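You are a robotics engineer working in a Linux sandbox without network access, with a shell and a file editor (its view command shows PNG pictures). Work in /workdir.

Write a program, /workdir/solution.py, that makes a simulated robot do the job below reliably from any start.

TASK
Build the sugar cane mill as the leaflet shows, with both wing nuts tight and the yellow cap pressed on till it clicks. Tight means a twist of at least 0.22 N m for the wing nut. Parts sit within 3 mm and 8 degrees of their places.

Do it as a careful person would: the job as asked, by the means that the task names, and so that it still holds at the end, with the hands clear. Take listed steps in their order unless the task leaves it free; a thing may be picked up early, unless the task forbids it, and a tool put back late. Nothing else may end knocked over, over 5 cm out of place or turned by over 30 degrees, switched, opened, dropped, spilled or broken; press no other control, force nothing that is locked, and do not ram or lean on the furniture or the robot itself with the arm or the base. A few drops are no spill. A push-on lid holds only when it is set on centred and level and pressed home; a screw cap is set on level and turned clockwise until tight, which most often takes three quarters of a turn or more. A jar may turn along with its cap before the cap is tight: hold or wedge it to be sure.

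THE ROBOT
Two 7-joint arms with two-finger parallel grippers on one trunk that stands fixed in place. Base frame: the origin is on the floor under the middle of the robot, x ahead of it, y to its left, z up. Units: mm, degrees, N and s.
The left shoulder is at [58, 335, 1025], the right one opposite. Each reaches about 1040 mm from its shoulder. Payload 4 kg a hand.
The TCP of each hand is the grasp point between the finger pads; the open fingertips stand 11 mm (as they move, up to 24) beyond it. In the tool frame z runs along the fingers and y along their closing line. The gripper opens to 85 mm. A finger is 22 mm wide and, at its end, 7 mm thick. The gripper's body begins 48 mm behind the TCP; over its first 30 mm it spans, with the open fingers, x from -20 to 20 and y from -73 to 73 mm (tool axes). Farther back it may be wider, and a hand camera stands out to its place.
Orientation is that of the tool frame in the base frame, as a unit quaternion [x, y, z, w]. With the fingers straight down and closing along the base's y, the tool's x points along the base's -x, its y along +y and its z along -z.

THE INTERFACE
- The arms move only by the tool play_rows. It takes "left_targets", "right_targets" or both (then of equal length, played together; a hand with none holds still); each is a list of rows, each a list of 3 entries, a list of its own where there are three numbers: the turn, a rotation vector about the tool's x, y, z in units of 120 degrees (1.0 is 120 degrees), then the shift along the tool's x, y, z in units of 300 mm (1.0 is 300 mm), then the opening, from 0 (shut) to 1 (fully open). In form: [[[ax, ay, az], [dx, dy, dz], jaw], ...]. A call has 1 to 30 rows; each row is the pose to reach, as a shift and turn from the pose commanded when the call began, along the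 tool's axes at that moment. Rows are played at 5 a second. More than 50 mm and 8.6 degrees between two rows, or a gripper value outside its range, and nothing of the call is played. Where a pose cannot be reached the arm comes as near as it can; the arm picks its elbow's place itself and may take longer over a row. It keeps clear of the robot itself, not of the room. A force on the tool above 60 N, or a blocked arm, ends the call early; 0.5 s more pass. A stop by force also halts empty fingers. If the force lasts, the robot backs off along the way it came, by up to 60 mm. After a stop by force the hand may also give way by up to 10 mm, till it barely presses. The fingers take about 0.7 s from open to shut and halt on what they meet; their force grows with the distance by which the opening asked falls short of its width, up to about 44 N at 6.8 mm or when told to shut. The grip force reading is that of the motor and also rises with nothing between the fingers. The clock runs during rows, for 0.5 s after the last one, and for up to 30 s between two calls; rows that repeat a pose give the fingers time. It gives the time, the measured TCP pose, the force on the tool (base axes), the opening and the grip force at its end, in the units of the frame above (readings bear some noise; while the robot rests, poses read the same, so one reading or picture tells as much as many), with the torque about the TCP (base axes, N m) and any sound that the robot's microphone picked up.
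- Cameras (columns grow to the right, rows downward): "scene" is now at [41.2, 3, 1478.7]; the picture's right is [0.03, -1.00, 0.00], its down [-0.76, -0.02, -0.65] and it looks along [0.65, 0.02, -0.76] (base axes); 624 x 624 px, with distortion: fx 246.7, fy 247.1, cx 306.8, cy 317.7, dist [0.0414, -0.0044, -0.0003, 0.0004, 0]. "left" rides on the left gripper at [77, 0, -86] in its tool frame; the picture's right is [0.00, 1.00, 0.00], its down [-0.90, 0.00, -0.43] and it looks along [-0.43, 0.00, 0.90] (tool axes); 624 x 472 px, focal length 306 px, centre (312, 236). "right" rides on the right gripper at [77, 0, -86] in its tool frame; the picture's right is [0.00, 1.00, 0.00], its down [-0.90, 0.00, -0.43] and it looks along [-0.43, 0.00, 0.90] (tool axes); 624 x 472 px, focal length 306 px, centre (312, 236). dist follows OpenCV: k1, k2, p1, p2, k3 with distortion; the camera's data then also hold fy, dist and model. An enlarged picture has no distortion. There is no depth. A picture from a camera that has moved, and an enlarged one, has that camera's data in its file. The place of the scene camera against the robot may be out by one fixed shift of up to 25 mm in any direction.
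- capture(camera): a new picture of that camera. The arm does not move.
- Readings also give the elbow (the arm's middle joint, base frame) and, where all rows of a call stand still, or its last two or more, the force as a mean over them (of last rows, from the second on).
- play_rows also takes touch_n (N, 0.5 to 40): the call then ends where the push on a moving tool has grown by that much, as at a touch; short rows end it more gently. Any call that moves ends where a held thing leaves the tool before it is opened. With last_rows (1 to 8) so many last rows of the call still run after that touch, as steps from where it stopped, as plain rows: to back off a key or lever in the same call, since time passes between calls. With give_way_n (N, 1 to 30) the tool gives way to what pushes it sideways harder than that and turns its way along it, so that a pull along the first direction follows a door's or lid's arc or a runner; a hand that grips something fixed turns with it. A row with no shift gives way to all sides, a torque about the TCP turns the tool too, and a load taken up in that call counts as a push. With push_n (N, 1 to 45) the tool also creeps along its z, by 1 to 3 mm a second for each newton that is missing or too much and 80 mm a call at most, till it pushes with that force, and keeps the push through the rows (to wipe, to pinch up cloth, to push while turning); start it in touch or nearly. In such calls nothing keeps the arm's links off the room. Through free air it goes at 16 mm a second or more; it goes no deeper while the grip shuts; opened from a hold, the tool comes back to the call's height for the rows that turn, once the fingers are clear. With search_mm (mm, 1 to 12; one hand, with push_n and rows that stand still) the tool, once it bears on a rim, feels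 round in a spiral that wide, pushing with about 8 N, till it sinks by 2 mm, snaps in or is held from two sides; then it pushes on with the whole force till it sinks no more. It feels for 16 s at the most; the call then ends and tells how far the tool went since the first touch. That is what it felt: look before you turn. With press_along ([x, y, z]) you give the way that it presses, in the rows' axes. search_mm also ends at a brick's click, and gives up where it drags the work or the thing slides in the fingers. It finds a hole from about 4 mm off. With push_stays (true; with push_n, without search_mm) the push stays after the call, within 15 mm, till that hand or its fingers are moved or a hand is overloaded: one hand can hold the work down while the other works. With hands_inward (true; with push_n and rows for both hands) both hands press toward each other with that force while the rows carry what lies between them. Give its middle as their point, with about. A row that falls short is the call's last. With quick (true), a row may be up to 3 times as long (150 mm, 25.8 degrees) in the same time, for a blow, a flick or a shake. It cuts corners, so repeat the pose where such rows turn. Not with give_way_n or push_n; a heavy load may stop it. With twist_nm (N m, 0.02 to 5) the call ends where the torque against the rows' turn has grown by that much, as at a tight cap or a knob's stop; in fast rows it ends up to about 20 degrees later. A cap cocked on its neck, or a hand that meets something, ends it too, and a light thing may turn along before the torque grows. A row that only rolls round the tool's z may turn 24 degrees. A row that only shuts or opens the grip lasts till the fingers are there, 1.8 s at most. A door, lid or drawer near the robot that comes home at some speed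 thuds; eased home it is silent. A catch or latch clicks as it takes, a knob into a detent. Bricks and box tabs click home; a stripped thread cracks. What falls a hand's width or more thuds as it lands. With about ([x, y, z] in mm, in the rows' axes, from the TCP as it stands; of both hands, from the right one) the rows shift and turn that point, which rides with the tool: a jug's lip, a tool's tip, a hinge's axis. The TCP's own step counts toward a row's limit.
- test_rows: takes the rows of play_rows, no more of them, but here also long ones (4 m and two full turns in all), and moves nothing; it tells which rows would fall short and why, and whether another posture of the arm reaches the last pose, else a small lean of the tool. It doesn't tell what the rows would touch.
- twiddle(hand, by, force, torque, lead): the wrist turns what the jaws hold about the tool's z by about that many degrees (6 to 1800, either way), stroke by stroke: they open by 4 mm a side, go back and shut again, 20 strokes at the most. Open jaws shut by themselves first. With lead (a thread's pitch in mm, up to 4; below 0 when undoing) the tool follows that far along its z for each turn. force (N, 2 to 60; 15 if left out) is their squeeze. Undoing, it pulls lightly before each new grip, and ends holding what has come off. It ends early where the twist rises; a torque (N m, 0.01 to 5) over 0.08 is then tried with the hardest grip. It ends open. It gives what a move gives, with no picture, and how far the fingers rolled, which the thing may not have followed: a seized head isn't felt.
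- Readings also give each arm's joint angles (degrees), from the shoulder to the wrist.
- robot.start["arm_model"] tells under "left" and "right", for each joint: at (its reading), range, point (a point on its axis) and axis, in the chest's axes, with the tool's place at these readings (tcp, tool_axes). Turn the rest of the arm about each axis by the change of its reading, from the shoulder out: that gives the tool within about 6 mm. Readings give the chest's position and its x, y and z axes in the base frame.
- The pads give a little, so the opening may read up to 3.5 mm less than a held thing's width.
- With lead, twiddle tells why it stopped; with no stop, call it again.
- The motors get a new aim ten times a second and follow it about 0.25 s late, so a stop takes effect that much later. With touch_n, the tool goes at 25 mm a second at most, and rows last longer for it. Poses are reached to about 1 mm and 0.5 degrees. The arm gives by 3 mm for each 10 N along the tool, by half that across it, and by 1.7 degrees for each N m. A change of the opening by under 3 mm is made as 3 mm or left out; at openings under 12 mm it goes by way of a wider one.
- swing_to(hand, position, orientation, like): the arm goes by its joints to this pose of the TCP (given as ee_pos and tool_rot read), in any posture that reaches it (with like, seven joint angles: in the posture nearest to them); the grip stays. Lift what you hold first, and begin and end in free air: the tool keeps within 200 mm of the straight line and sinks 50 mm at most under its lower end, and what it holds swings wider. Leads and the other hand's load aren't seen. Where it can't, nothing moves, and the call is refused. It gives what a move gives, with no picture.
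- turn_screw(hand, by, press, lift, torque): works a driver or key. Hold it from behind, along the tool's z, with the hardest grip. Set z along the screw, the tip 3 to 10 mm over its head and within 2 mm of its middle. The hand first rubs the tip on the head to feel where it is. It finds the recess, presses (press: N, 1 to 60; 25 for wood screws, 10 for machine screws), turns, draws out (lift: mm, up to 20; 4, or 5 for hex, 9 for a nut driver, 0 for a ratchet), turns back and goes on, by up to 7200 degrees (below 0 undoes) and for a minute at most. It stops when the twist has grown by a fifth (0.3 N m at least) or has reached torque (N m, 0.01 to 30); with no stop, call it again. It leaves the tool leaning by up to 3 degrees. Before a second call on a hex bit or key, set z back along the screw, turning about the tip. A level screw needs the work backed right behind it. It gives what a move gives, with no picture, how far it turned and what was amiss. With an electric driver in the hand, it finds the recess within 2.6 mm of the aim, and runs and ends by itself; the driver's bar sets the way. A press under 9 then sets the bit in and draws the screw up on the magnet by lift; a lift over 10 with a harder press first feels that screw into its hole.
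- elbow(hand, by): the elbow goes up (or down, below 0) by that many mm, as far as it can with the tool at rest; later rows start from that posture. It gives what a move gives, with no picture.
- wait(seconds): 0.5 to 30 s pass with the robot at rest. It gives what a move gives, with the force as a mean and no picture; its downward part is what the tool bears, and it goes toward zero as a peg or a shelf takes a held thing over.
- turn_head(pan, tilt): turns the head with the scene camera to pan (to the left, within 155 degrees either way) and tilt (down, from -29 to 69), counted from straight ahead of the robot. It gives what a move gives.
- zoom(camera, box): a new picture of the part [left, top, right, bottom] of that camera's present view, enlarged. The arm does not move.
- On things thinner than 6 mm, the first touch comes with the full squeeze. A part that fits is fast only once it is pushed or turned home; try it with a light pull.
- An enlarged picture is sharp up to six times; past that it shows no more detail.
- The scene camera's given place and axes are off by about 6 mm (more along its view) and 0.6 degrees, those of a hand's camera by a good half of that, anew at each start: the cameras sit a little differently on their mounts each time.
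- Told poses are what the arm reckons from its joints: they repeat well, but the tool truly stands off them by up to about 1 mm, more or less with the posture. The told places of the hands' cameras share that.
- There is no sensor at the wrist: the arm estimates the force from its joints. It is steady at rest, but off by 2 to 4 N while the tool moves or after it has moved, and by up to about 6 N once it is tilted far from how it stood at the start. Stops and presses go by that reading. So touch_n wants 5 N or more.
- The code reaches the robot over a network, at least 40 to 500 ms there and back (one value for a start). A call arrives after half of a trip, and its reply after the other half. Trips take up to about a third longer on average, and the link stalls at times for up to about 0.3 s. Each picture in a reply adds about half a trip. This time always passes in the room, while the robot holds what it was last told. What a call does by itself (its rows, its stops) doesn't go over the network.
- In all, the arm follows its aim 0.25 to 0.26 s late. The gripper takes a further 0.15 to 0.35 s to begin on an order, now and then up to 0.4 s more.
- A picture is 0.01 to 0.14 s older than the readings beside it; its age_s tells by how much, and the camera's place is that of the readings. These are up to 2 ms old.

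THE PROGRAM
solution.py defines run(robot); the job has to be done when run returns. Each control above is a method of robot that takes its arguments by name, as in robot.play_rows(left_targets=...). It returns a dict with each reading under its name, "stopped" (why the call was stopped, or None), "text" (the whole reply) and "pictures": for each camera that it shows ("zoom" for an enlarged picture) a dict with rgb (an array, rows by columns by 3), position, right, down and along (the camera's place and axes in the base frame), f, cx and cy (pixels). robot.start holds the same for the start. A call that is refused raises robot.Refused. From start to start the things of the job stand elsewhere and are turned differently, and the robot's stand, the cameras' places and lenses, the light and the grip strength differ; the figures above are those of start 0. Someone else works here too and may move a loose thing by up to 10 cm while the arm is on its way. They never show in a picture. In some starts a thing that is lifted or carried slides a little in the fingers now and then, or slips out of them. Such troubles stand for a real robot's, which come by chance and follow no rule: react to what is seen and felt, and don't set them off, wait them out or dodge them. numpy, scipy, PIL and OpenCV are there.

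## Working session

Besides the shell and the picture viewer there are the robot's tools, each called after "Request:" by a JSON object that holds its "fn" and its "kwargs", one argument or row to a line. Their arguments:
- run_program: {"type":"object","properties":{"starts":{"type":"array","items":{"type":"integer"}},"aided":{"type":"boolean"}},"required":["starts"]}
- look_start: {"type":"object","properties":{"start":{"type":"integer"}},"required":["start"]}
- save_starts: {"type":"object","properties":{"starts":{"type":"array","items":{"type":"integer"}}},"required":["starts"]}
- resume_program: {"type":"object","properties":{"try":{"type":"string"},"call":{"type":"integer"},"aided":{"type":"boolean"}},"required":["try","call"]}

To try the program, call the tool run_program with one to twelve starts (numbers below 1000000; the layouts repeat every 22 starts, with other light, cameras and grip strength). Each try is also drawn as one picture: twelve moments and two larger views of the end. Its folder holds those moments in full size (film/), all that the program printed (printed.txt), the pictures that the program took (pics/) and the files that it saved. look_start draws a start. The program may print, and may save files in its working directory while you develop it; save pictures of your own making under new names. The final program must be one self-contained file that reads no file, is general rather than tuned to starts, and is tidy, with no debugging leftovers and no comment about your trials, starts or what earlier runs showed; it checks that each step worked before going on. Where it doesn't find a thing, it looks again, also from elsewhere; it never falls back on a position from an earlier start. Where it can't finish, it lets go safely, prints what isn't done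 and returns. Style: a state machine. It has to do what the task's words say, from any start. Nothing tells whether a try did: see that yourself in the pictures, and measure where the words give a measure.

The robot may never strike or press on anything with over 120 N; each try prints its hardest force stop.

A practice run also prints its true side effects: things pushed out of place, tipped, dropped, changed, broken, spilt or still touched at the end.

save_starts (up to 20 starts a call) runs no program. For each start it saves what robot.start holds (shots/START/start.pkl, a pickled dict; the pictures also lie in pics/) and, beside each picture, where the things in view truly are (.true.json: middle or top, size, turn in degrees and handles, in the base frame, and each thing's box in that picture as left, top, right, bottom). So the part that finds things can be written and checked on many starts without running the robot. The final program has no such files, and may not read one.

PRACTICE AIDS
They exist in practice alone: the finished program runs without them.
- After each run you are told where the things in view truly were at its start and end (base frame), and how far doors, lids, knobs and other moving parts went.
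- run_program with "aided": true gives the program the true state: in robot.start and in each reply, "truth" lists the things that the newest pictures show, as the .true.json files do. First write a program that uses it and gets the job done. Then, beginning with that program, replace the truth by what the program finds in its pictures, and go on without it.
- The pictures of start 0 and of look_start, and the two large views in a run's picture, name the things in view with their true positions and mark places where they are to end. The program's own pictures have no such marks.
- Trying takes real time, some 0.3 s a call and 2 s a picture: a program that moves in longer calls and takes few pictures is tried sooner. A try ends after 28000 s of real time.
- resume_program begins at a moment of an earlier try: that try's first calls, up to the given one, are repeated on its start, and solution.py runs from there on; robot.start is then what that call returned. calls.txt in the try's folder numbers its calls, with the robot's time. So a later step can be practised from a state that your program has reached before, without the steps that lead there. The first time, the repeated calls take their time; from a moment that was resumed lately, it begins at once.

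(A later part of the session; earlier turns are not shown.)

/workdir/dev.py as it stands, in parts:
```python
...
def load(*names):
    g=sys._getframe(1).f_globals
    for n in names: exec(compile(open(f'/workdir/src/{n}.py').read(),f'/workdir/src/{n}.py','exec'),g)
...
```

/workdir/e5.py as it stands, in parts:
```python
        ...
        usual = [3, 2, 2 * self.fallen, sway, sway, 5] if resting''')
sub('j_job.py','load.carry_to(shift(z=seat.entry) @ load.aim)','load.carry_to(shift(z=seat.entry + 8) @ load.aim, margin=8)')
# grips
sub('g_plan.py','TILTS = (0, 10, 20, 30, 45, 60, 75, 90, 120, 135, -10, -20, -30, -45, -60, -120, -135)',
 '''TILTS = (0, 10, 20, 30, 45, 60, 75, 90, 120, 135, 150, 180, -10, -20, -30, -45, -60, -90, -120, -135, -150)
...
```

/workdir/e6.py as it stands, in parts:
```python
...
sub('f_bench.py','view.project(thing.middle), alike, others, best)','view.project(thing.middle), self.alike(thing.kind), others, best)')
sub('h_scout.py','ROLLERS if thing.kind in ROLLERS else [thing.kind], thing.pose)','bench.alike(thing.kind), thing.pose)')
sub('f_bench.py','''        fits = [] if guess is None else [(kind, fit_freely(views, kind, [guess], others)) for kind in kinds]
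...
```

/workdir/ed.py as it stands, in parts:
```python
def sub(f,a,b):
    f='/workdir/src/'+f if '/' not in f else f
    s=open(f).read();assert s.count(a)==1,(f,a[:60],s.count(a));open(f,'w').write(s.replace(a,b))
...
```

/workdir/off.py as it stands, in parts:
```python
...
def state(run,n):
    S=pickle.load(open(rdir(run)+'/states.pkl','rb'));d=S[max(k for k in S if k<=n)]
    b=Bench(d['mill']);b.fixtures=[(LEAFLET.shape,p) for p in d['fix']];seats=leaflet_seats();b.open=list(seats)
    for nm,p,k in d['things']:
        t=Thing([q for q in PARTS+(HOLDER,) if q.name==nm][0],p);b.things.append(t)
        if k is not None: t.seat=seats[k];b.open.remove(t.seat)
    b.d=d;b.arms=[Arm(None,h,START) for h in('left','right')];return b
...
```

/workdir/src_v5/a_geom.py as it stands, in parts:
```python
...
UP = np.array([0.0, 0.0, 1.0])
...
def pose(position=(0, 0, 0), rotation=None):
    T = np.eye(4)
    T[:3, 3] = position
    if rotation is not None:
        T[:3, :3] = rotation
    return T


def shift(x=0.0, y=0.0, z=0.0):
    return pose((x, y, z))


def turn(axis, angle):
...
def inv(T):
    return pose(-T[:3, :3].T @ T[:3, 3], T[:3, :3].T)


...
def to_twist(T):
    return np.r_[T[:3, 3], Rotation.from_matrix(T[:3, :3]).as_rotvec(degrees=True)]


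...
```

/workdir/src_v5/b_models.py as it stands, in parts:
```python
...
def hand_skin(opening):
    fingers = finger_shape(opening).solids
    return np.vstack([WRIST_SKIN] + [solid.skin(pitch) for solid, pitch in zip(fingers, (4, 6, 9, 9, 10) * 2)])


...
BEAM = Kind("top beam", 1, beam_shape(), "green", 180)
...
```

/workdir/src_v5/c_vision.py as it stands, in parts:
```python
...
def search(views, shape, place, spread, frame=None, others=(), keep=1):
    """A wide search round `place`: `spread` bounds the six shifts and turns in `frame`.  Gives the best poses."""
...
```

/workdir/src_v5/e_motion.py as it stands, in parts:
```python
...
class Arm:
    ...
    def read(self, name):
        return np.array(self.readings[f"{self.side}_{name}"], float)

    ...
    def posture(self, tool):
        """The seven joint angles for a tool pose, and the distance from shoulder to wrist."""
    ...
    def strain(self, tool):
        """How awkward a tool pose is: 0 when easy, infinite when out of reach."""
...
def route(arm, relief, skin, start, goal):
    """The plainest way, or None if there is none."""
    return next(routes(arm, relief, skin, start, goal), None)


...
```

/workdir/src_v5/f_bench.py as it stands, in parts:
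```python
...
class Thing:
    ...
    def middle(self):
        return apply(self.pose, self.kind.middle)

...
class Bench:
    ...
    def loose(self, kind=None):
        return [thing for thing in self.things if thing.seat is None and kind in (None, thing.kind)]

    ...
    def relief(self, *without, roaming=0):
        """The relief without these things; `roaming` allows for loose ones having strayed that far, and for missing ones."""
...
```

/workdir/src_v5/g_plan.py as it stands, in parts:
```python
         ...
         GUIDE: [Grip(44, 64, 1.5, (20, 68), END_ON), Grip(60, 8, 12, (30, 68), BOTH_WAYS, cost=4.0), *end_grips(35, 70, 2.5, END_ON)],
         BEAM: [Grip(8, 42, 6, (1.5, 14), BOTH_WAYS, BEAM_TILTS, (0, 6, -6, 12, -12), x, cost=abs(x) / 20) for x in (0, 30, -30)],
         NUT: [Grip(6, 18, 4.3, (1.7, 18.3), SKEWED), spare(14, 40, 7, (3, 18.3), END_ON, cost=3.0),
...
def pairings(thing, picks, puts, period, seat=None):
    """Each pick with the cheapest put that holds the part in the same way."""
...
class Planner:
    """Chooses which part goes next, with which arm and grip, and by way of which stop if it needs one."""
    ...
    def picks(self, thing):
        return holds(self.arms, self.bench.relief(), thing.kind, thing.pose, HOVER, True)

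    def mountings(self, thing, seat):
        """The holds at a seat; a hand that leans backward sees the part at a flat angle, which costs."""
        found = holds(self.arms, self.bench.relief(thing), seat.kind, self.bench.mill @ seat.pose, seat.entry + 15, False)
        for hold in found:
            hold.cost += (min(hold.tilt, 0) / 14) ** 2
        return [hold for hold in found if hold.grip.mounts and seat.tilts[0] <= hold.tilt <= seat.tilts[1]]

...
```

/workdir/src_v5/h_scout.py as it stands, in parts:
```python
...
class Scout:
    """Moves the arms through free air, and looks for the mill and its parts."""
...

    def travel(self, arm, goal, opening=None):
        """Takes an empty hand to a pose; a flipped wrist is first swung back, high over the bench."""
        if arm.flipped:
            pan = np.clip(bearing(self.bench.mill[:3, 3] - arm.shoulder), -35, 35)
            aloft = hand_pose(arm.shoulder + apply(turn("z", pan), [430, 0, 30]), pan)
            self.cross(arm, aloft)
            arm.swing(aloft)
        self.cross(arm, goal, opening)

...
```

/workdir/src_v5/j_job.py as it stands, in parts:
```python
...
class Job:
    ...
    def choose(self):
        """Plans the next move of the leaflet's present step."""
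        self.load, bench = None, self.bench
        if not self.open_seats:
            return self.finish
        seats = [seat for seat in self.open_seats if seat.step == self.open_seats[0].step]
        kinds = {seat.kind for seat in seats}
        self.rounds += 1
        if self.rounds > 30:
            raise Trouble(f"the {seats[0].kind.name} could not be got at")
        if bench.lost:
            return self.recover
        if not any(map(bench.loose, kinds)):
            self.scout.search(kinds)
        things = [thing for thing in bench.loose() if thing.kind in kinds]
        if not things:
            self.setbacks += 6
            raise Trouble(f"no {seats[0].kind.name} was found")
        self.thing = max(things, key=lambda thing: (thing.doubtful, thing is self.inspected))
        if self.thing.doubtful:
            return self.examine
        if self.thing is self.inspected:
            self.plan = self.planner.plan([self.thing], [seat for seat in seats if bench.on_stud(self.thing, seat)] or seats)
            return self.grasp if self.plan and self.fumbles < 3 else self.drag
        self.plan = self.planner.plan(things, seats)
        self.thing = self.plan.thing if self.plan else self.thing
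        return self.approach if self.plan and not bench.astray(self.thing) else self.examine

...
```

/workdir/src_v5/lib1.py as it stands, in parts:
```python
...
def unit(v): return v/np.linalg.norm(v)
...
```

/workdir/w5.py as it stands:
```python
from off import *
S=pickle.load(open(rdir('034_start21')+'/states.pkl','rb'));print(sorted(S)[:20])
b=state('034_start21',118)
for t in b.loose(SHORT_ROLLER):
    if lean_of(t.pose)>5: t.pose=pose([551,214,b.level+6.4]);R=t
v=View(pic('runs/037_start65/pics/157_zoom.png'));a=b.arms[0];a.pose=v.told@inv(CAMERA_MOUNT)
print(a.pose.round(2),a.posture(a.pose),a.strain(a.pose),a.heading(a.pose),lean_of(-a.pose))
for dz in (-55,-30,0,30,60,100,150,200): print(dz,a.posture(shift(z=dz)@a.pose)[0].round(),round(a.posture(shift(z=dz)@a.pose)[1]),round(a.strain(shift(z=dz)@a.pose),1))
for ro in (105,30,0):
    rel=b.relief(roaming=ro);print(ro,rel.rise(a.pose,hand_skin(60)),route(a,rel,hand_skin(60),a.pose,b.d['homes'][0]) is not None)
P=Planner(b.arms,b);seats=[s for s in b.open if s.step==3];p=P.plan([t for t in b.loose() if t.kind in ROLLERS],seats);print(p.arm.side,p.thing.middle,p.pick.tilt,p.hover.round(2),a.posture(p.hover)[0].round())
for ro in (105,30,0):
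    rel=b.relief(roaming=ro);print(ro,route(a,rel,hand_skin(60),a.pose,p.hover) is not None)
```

View /workdir/v/a.png

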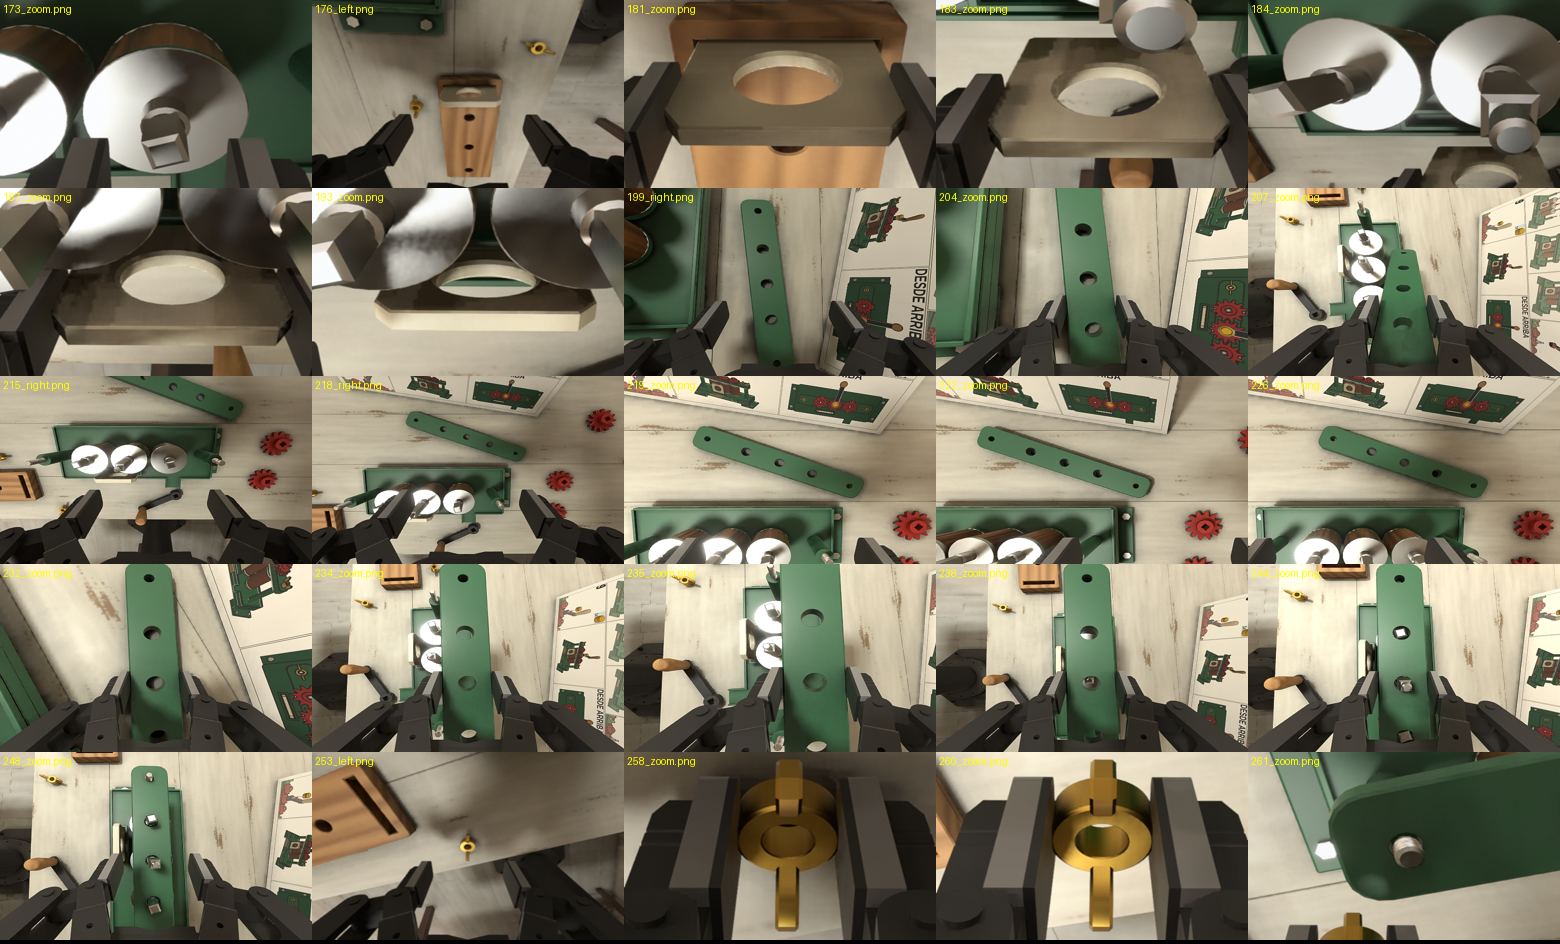

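```bash
cd /workdir && python - <<'EOF'
import pickle,glob,re,numpy as np
s=pickle.load(open('shots/0/start.pkl','rb'))
print(np.round(s['arm_model']['left']['range']).tolist())
for d in sorted(glob.glob('runs/0[23][0-9]*/log.txt')):
    if int(d.split('/')[-2][:3])<26: continue
    L=open(d).read().split('\n')
    for i,l in enumerate(L):
        if 'GRASP top beam' in l:
            m=re.search(r'\[([-\d. ]+)\].*tilt (-?\d+) roll (-?\d+)',L[i-1]);c=np.array(m.group(1).split(),float);F=[];p=None
            for k in L[i+1:i+40]:
                if p is None and (q:=re.search(r'play_ 1 +\[([-\d. ]+)\] w4[0-3]\.',k)): p=np.array(q.group(1).split(),float)
                if 'fit top beam' in k: F.append(np.array(re.search(r'\[([-\d. ]+)\]',k).group(1).split(),float)[4])
                if re.search('THREAD|setback|CHOOSE',k): break
            if p is not None: print(d.split('/')[-2][:3]+d.split('/')[-2][9:],round(np.linalg.norm((p-c)[:2])),'t',m.group(2),'sw',np.abs(F).max().round(),end=' | ')
EOF
cat > w6.py <<'EOF'
from off import *
import glob
for d in sorted(glob.glob('runs/0[23]*_start0')+glob.glob('runs/0[23]*_start22')+glob.glob('runs/0[23]*_start44')):
    if not glob.glob(d+'/states.pkl'): continue
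    run=d[5:];S=pickle.load(open(d+'/states.pkl','rb'))
    for n in sorted(S):
        b=state(run,n)
        if b.open and b.open[0].step==5: break
    else: continue
    P=Planner(b.arms,b);t=b.loose(BEAM)[0];seat=b.open[0];pl=sorted(pairings(t,P.picks(t),P.mountings(t,seat),180,seat),key=lambda p:p.cost)
    print(run,n,t.middle.round())
    for p in pl[:10]:
        a=p.arm;print(a.side,p.pick.grip.point[0],p.pick.tilt,p.pick.heading,p.pick.roll,round(p.cost,1),round(a.posture(p.hover)[1]),[route(a,b.relief(roaming=r),hand_skin(p.pick.opening+24),b.d['homes'][a.side=='right'],p.hover) is not None for r in (105,30,0)],route(a,b.relief(t),p.skin,p.pick.tool,p.put.tool) is not None)
    break
EOF
python w6.py
```

```text
[[-175.0, 175.0], [-126.0, 126.0], [-175.0, 175.0], [2.0, 145.0], [-175.0, 175.0], [-117.0, 117.0], [-175.0, 175.0]]
0261 0 t 0 sw 1.0 | 02612 0 t 0 sw 0.0 | 02612 1 t 0 sw 1.0 | 02613 1 t 0 sw 0.0 | 02615 1 t 0 sw 1.0 | 02617 1 t 0 sw 1.0 | 02619 2 t 10 sw 1.0 | 02625 5 t 30 sw 1.0 | 0269 2 t 10 sw 1.0 | 02924 32 t 10 sw 3.0 | 02928 0 t 0 sw 6.0 | 02933 2 t 0 sw 2.0 | 02936 5 t 30 sw 4.0 | 02937 0 t 0 sw 1.0 | 02940 1 t 0 sw 2.0 | 03024 32 t 10 sw 11.0 | 03124 32 t 10 sw 4.0 | 03246 32 t 10 sw 3.0 | 03248 0 t 0 sw 0.0 | 03249 0 t 0 sw 0.0 | 03251 2 t 0 sw 4.0 | 03252 32 t 10 sw 3.0 | 03254 2 t 0 sw 2.0 | 03258 5 t 30 sw 2.0 | 03260 2 t 0 sw 2.0 | 03421 30 t 0 sw 3.0 | 03450 1 t 0 sw 1.0 | 03462 30 t 0 sw 0.0 | 03613 0 t 0 sw 0.0 | 03619 32 t 10 sw 0.0 | 03619 1 t 0 sw 1.0 | 0363 6 t 30 sw 1.0 | 0363 3 t 20 sw 2.0 | 0366 0 t 0 sw 1.0 | 0366 1 t 0 sw 1.0 | 020_start0 158 [821. -50. 729.]
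right -30.0 30 0 -12 10.8 721 [True, True, True] True
right -30.0 20 0 -12 10.9 725 [True, True, True] True
right 0.0 30 0 -12 11.5 722 [True, True, True] True
right -30.0 40 0 -12 12.1 720 [True, True, True] True
right 0.0 20 0 -12 12.3 728 [True, True, True] True
right 0.0 40 0 -12 12.5 719 [True, True, True] True
right -30.0 -20 180 12 13.3 725 [True, True, True] True
right 0.0 -20 180 12 15.0 728 [True, True, True] True
left 0.0 40 180 6 19.9 728 [True, True, True] True
right 30.0 30 0 -12 23.5 724 [True, True, True] True
```

```bash
cd /workdir && cat > /tmp/e.py <<'EOF'
from ed import *
sub('h_scout.py','''    def travel(self, arm, goal, opening=None):''','''    def loosen(self, arm):
        """A hand that has ended near a limit of its arm is tipped and drawn back, until it has the play to rise."""
        relief, skin = self.bench.relief(), hand_skin(round(arm.opening))
        inward = unit((arm.shoulder - arm.pose[:3, 3]) * [1, 1, 0])
        for _ in range(3):
            if np.isinf(arm.strain(shift(z=90) @ arm.pose)):
                tools = (pose(back * inward + rise * UP) @ arm.pose @ turn("x", roll) @ turn("y", tilt)
                         for roll, tilt, back, rise in itertools.product((0, 8, -8), (0, 8, -8), (0, 20), (0, 20)))
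                arm.glide(min(tools, key=lambda tool: arm.strain(tool) + 100 * max(relief.rise(tool, skin, 6), 0)))

    def travel(self, arm, goal, opening=None):''')
sub('j_job.py','''        self.load, bench = None, self.bench
''','''        bench, load, self.load = self.bench, self.load, None
        if load:
            self.scout.loosen(load.arm)
''')
sub('g_plan.py','cost=abs(x) / 20)','cost=abs(x) / 10)')
EOF
python /tmp/e.py; cat >> w5.py <<'EOF'
sc=Scout.__new__(Scout);sc.arms=b.arms;sc.bench=b;a.readings=dict(a.readings,left_grip_width=60.0)
def glide(t): print('glide',to_twist(inv(a.pose)@t).round(),a.posture(t)[0].round(),round(b.relief().rise(t,hand_skin(60),6),1));a.pose=t
a.glide=glide;sc.loosen(a)
for ro in (105,30,0):
    rel=b.relief(roaming=ro);print(ro,route(a,rel,hand_skin(60),a.pose,p.hover) is not None,route(a,rel,hand_skin(60),a.pose,b.d['homes'][0]) is not None)
EOF
python w5.py | tail -6; python w6.py | head -4; sed -n '/def setback/,/Finding and/p' src/j_job.py
```

```text
30 False
0 True
glide [19. -0. -5.  8. -8. -1.] [-15.  67.   0.  65. -49.  98. 146.] -23.4
105 True True
30 True True
0 True True
020_start0 158 [821. -50. 729.]
right 0.0 30 0 -12 11.5 722 [True, True, True] True
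right 0.0 20 0 -12 12.3 728 [True, True, True] True
right -30.0 30 0 -12 12.3 721 [True, True, True] True
    def setback(self, trouble, state):
        """Chooses the state that deals with a step that did not work."""
        self.setbacks += 1
        self.inspected, load = None, self.load
        if state == self.finish:
            return None
        if state == self.survey or self.setbacks > 12 or self.rounds > 30:
            self.faults.append(str(trouble))
            return self.finish
        print(f"Trying again: {trouble}.")
        if state == self.put_aside and not isinstance(trouble, Dropped):
            return self.abandon
        if state in (self.screw, self.tighten) or state == self.regrip and not isinstance(trouble, Dropped):
            return self.regrip
        if load and (isinstance(trouble, Dropped) or load.gripped and load.arm.opening < load.grip.width - 8):
            return self.lose
        if state in (self.approach, self.grasp):
            self.plan.arm.shunned.append(self.plan.pick.tool)
            self.thing.doubtful = state == self.grasp
            self.fumbles += state == self.grasp
        elif load and load.gripped:
            load.arm.shunned.append(load.berth)
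        return self.put_aside if load and load.gripped else self.choose

    # Finding and taking a part.
```

```bash
cd /workdir && awk 'length>132 {print FILENAME": "FNR": "$0}' src/[a-j]_*.py
```

```text
src/f_bench.py: 245:                   for rest in (kind.rests if kind is GUIDE else ()) for angle in range(0, 180 if abs(rest[2, 2]) > 0.99 else 360, 60)
src/f_bench.py: 247:         fits = [locate(views, kind.shape, place, [45, 45, 0, 0, 0, 32], pose(apply(place, kind.middle)), others) for place in places]
src/g_plan.py: 57:          GUIDE: [Grip(44, 64, 1.5, (20, 68), END_ON), Grip(60, 8, 12, (30, 68), BOTH_WAYS, cost=4.0), *end_grips(35, 70, 2.5, END_ON)],
src/g_plan.py: 117:                     found += [Hold(arm, grip, way, shift(z=rise) @ tool, opening, cost + strain + 3 * rise) for arm, strain in strains]
src/g_plan.py: 265:         return sorted(ways[:40], key=lambda way: not holds(self.arms, relief, kind, pose(way) @ thing.pose, HOVER, True)) + ways[40:]
```

```bash
cd /workdir && ls && awk 'length>132{print FILENAME": "FNR": "$0}' src/*.py; wc -l src/*.py; diff -r src src_v5 | head -80
```

```text
bs.py
build.py
c1.py
c2.py
cal.pkl
cal.py
dev.py
drop.py
e1.py
e2.py
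e3.py
e4.py
e5.py
e6.py
ed.py
el.py
el2.py
final_a.py
final_b.py
g1.py
g2.py
g3.py
g4.py
ins.py
leaf.pkl
lg.py
m1.py
m2.py
m3.py
m4.py
m5.py
m6.py
m7.py
m8.py
mk.sh
o1.py
o1.txt
o2.txt
off.py
ortho.py
p1.py
p2.py
p5.py
p6.py
p7.py
pfit.py
pics
pmodels.py
q1.py
q2.py
r5.py
runs
s1.py
s2.py
s3.py
s4.py
s5.py
s6.py
s7.py
sheet.py
shots
sl.py
solution.py
src
src_v1
src_v2
src_v3
src_v4
src_v5
start0
sv.py
t1.py
t2.py
v
v1.py
v2.py
v3.py
v4.py
v5.py
v6.py
v7.py
v8.py
v9.py
w1.py
w2.py
w3.py
w4.py
w5.py
w6.py
x.py
y.py
src/f_bench.py: 245:                   for rest in (kind.rests if kind is GUIDE else ()) for angle in range(0, 180 if abs(rest[2, 2]) > 0.99 else 360, 60)
src/f_bench.py: 247:         fits = [locate(views, kind.shape, place, [45, 45, 0, 0, 0, 32], pose(apply(place, kind.middle)), others) for place in places]
src/g_plan.py: 57:          GUIDE: [Grip(44, 64, 1.5, (20, 68), END_ON), Grip(60, 8, 12, (30, 68), BOTH_WAYS, cost=4.0), *end_grips(35, 70, 2.5, END_ON)],
src/g_plan.py: 117:                     found += [Hold(arm, grip, way, shift(z=rise) @ tool, opening, cost + strain + 3 * rise) for arm, strain in strains]
src/g_plan.py: 265:         return sorted(ways[:40], key=lambda way: not holds(self.arms, relief, kind, pose(way) @ thing.pose, HOVER, True)) + ways[40:]
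src/lib0.py: 37:         print(h,'->',p,'err',pm-p,np.degrees(Rot.from_matrix(Rm@R.T).as_rotvec()),'F',r[h+'_wrist_force'],'w',r[h+'_grip_width'],'t',r['time'])
src/lib1.py: 35:         s.log.append((name,k,{a:(b if a!='pictures' else {c:{e:f for e,f in d.items() if e!='rgb'} for c,d in b.items()}) for a,b in r.items()},{a:b for a,b in s.last.items() if a not in('pictures','truth')}))
src/lib1.py: 40:         print(tag,h,p,'err',pm-p,np.degrees(Rot.from_matrix(Rm@R.T).as_rotvec()),'sw %.0f'%swivel(h,pm,Rm,np.array(r[h+'_elbow'])),np.array(r[h+'_joint angles']).round().astype(int),'F',r[h+'_wrist_force'],'w',r[h+'_grip_width'],'t',r['time'],r['stopped'] or '')
src/x_collect.py: 4:         s.readings=dict(robot.start);s.arms=[Arm(robot,h,s.readings) for h in('left','right')];s.head=Head(s.arms,s.readings);s.saved=[]
src/x_collect.py: 13:         s.saved.append((tag,v.told,v.pose,v.tool,{k:x for k,x in s.readings.items() if k not in('pictures','text')}));pickle.dump((s.saved,s.mill,[a.mount for a in s.arms]),open('log.pkl','wb'))
src/x_collect.py: 17:         print(arm.side,'at',goal[:3,3].round(),to_twist(inv(goal)@arm.pose).round(1),arm.read('joint angles').round(),arm.posture(goal)[0].round(),s.readings['time']);arm.raise_elbow()
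src/x_collect.py: 25:                     if s.relief.rise(T,hand_skin(85),True)<-40: c.append((arm.strain(T)+(np.degrees(np.arccos(-d[2]))/15)**2+(h/40)**2,arm,T))
src/x_collect.py: 35:             arm.home=min(c,key=lambda x:x[0])[1];arm.swing(arm.home);print(arm.side,arm.home[:3,3],arm.read('joint angles').round(),s.readings['time'])
src/x_collect.py: 48:             s.keep('tile' if y else 'base',arm.look(apply(s.mill,corners(-210,300,y-290,y+290,-40,-40) if y else corners(-75,75,-135,135,0,106))))
src/z_dev.py: 16:         o={a:(np.round(b,2) if not isinstance(b,str) else b) for a,b in k.items() if 'targets' not in a and a not in('hand','like','orientation','press_along')}
src/z_dev.py: 18:         log('     ',s.side[0],name[:5],n,o or '',s.read('ee_pos'),'w%.1f'%s.opening,'F',s.read('wrist_force'),'Tz%.2f'%s.read('ft_torque')[2],(r.get('stopped') or '').replace('the force on the tool changed by as much as was asked','TOUCH').split('; the comm')[0],r.get('heard') or '', r['text'][-300:].replace('\n',' ') if 'search_mm' in k or name=='twiddle' else '','yaw%.1f'%s.heading(s.measured) if 'twist_nm' in k or name=='wait' else '','| J',s.read('joint angles').round().astype(int),'nom',s.posture(s.measured)[0].round().astype(int),'E',s.read('elbow').round().astype(int))
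src/z_dev.py: 28:         _FITS.append((_N[0],_NAMES.get(id(shape)),views[0].pose,views[0].tool,f.pose,f.score));pickle.dump(_FITS,open('fits.pkl','wb'))
src/z_dev.py: 33:     return dict(mill=j.bench.mill,fix=[p for s,p in j.bench.fixtures],things=[(t.kind.name,t.pose,t.seat and seats.index(t.seat)) for t in j.bench.things],
src/z_dev.py: 34:       mounts=[a.mount for a in j.scout.arms],head=(j.scout.head.mount,j.scout.head.frame.told),homes=[j.scout.homes[a] for a in j.scout.arms],parked=[a.parked for a in j.scout.arms],sag=[a.sag for a in j.scout.arms],asked=[a.asked for a in j.scout.arms],lost=[(t.kind.name,t.pose) for t in j.bench.lost],seats=[s.pose for s in seats])
src/z_dev.py: 42:         log(name.upper() if cls is Job and not a else '  '+name,*[x for x in a if isinstance(x,(Exception,int,float))],j.plan.thing.kind.name if j.plan and name in('grasp','insert') else '')
src/z_dev.py: 43:         if name=='setback': print('setback',_N[0],a[1].__name__,a[0],'' if isinstance(a[0],Trouble) else 'BUG '+traceback.format_exc(limit=-3))
src/z_dev.py: 47:             p=j.plan;log('  plan',p.thing.kind.name,p.thing.middle,'lean%.0f'%lean_of(p.thing.pose),p.arm.side,'w',p.pick.grip.width,'tilt',p.pick.tilt,'roll',p.pick.roll,'open',p.pick.opening,'cost%.1f'%p.cost,'seat' if p.seat else 'STOP',apply(inv(j.bench.mill),p.goal[:3,3]),'cpu%.1f'%(_time.process_time()-t))
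src/z_dev.py: 50:         if name=='admit': log('   admit',[(q.name,round(f.score,2),f.count) for q,f in a[0]],r and (r.middle,round(lean_of(r.pose))))
src/z_dev.py: 55: for _n in 'survey choose drag approach examine recover put_aside lose release finish setback press_home tighten'.split(): _wrap(Job,_n)
src/z_dev.py: 67:         j=_J[0]=Job(R());sc=j.scout;seats=sc._all=list(j.open_seats);b=j.bench=sc.bench=Bench(d['mill']);b.fixtures=[(LEAFLET.shape,p) for p in d['fix']]
src/z_dev.py: 71:             elif abs(apply(p,t.kind.hull.points)[:,2].min()-b.level)<5: t.pose=shift(z=b.level-apply(p,t.kind.hull.points)[:,2].min())@p
src/z_dev.py: 72:         for a,m,h,pk,ak in zip(sc.arms,d['mounts'],d['homes'],d['parked'],d['asked']): a.mount=m;sc.homes[a]=sc.home_for(a);a.parked=pk;a.asked=ak
src/z_dev.py: 74:         sc.head.mount,sc.head.frame.told=d['head'];j.planner=Planner(sc.arms,b);b.lost=[Thing([q for q in PARTS+(HOLDER,) if q.name==n][0],p) for n,p in d.get('lost',[])];j.survey=j.choose
   264 src/a_geom.py
   264 src/b_models.py
   222 src/c_vision.py
   163 src/d_colour.py
   371 src/e_motion.py
   250 src/f_bench.py
   280 src/g_plan.py
   261 src/h_scout.py
   166 src/i_load.py
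   387 src/j_job.py
    50 src/lib0.py
    77 src/lib1.py
    51 src/x_collect.py
    79 src/z_dev.py
  2885 total
diff -r src/g_plan.py src_v5/g_plan.py
58c58
<          BEAM: [Grip(8, 42, 6, (1.5, 14), BOTH_WAYS, BEAM_TILTS, (0, 6, -6, 12, -12), x, cost=abs(x) / 10) for x in (0, 30, -30)],
---
>          BEAM: [Grip(8, 42, 6, (1.5, 14), BOTH_WAYS, BEAM_TILTS, (0, 6, -6, 12, -12), x, cost=abs(x) / 20) for x in (0, 30, -30)],
diff -r src/h_scout.py src_v5/h_scout.py
23,32d22
<     def loosen(self, arm):
<         """A hand that has ended near a limit of its arm is tipped and drawn back, until it has the play to rise."""
<         relief, skin = self.bench.relief(), hand_skin(round(arm.opening))
<         inward = unit((arm.shoulder - arm.pose[:3, 3]) * [1, 1, 0])
<         for _ in range(3):
<             if np.isinf(arm.strain(shift(z=90) @ arm.pose)):
<                 tools = (pose(back * inward + rise * UP) @ arm.pose @ turn("x", roll) @ turn("y", tilt)
<                          for roll, tilt, back, rise in itertools.product((0, 8, -8), (0, 8, -8), (0, 20), (0, 20)))
<                 arm.glide(min(tools, key=lambda tool: arm.strain(tool) + 100 * max(relief.rise(tool, skin, 6), 0)))
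< 
diff -r src/j_job.py src_v5/j_job.py
68,70c68
<         bench, load, self.load = self.bench, self.load, None
<         if load:
<             self.scout.loosen(load.arm)
---
>         self.load, bench = None, self.bench
```

```bash
cd /workdir && sed -n 238,250p src/f_bench.py; echo ----; sed -n 52,62p src/g_plan.py; echo ----; sed -n 108,119p src/g_plan.py; echo ----; sed -n 255,267p src/g_plan.py; cat build.py; cat ed.py
```

```text
        return self.admit(fits)

    def sweep(self, views, lost):
        """Looks by its edges alone for a thing that shows no colour of its own: under its last place, or on the bench near it."""
        kind, others = lost.kind, self.bodies()
        under = [shift(z=-drop) @ lost.pose for drop in np.arange(0, max(lost.middle[2] - self.level, 1), 10)]
        places = [pose([*lost.middle[:2] + (x, y), self.level]) @ turn("z", angle) @ rest
                  for rest in (kind.rests if kind is GUIDE else ()) for angle in range(0, 180 if abs(rest[2, 2]) > 0.99 else 360, 60)
                  for x in (-85, 0, 85) for y in (-85, 0, 85)]
        fits = [locate(views, kind.shape, place, [45, 45, 0, 0, 0, 32], pose(apply(place, kind.middle)), others) for place in places]
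        beside = [fit.pose for fit in sorted(fits, key=lambda fit: -fit.evidence)[:4]]
        fits = [fit_freely(views, kind, guesses, others, 8.0) for guesses in (under, beside) if guesses]
        return self.admit([(kind, fit) for fit in fits if fit.evidence > 55 * len(views)])
----
BEAM_TILTS = (0, 10, 20, 30, 40, -10, -20, -30)
GRIPS = {BUSH: [Grip(14.5, 30, 3.2, (11.3, 17.3)), spare(14.5, 30, 7, (2, 17.3), tilts=SIDEWAYS, cost=-1.0),
                spare(4.5, 20, 3.5, (0, 8), tilts=(135, 150, 180, -135, -150), cost=4.0), *end_grips(9.5, 19, 3)],
         LONG_ROLLER: ROLLER_GRIPS,
         SHORT_ROLLER: ROLLER_GRIPS,
         GUIDE: [Grip(44, 64, 1.5, (20, 68), END_ON), Grip(60, 8, 12, (30, 68), BOTH_WAYS, cost=4.0), *end_grips(35, 70, 2.5, END_ON)],
         BEAM: [Grip(8, 42, 6, (1.5, 14), BOTH_WAYS, BEAM_TILTS, (0, 6, -6, 12, -12), x, cost=abs(x) / 10) for x in (0, 30, -30)],
         NUT: [Grip(6, 18, 4.3, (1.7, 18.3), SKEWED), spare(14, 40, 7, (3, 18.3), END_ON, cost=3.0),
               spare(14, 39, 7.8, None, [way + skew for way in END_ON for skew in (14, 21, -14, -21)], SIDEWAYS, cost=3.0)]
         + [spare(16, 4, 3.3, (12.7, 18.3), BOTH_WAYS, x=x, cost=6.0) for x in (15, -15)],
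         GEAR: [Grip(16, 26, 4.5, (11.5, 20.3)), spare(5, 59, 3.5, (1.5, 20), range(15, 360, 30), cost=5.0), *end_grips(11, 22, 5)],
----
            if centred[2, 2] > 0.05 or abs(centred[2, 1]) > (0.52 if picking else 0.25) or way[2] and not picking:
                continue
            strains = [(arm, 0.5 * (arm.strain(centred) + arm.strain(shift(z=lift) @ centred))) for arm in arms]
            strains = [(arm, strain) for arm, strain in strains if np.isfinite(strain)]
            for tightness, gap, margin, aside in fits if strains else ():
                opening = min(round(grip.width + gap), FULL_OPENING)
                tool = pose(aside * np.cross(UP, centred[:3, 1])) @ centred if aside else centred
                if (rise := max(relief.hand_rise(tool, opening, margin) + 0.3, 0)) <= 1.5 * fallen:
                    cost = grip.cost / 2 + tightness + (lean_of(-tool) / 40) ** 2 + (way[2] / 6) ** 2 + 20 * tool[2, 1] ** 2
                    found += [Hold(arm, grip, way, shift(z=rise) @ tool, opening, cost + strain + 3 * rise) for arm, strain in strains]
                    break
    return found
----
        for way in at_height(circle(1, 24), 0) if thing.top[2] - thing.points[:, 2].min() < 64 else ():
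            askew = (2 if kind is BEAM else not kind.outline) * np.linalg.norm(np.cross(way, thing.pose[:3, 2] * [1, 1, 0]))
            for distance in range(10, 151, 10):
                place = pose(distance * way) @ thing.pose
                if relief.rise(place, skin, 0) > 1 or not self.bench.holds(apply(place, kind.middle), 50):
                    break
                crowding = sum(np.clip(relief.rise(place, skin, margin), 0, 80) / 80 for margin in (8, 18, 28, 48, 72))
                reach = min(min(arm.strain(hand_pose(place[:3, 3], bearing(place[:3, 3]), 15)) for arm in self.arms), 8)
                found += [(crowding + reach / 4 + distance / 120 + askew, distance * way)] * (distance > 10)
        ways = [way for _, way in sorted(found, key=lambda entry: entry[0])]
        return sorted(ways[:40], key=lambda way: not holds(self.arms, relief, kind, pose(way) @ thing.pose, HOVER, True)) + ways[40:]

    def refuge(self, arm, thing, held, origin):
import sys,glob,pickle,zlib,base64,json
parts=sorted(glob.glob('src/[a-j]_*.py'))
s=''.join(open(p).read() for p in parts)
if 'final' not in sys.argv:
    d=open('src/z_dev.py').read()
    if len(sys.argv)>2:
        st=pickle.load(open(min(glob.glob(f'runs/{sys.argv[1]}*'),key=len)+'/states.pkl','rb'));n=int(sys.argv[2]);x=dict(st[n],n=n)
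        x['pics']={c:dict(json.load(open(f'shots/0/pics/000_{c}.json')),rgb=(624 if c=='scene' else 472,624,3)) for c in('left','right','scene')}
        d=d.replace('RESUME=None','RESUME='+repr(base64.b64encode(zlib.compress(pickle.dumps(x))).decode()))
    s+=d
    import os
    if os.environ.get('EXP'): s+=open(os.environ['EXP']).read()
compile(s,'solution.py','exec');open('solution.py','w').write(s);print(len(s.splitlines()),'lines')
def sub(f,a,b):
    f='/workdir/src/'+f if '/' not in f else f
    s=open(f).read();assert s.count(a)==1,(f,a[:60],s.count(a));open(f,'w').write(s.replace(a,b))
def between(f,a,b,new):
    f='/workdir/src/'+f
    s=open(f).read();assert s.count(a)==1,(f,a,s.count(a));i=s.index(a);j=s.index(b,i+1) if b else len(s);open(f,'w').write(s[:i]+new+s[j:])
```

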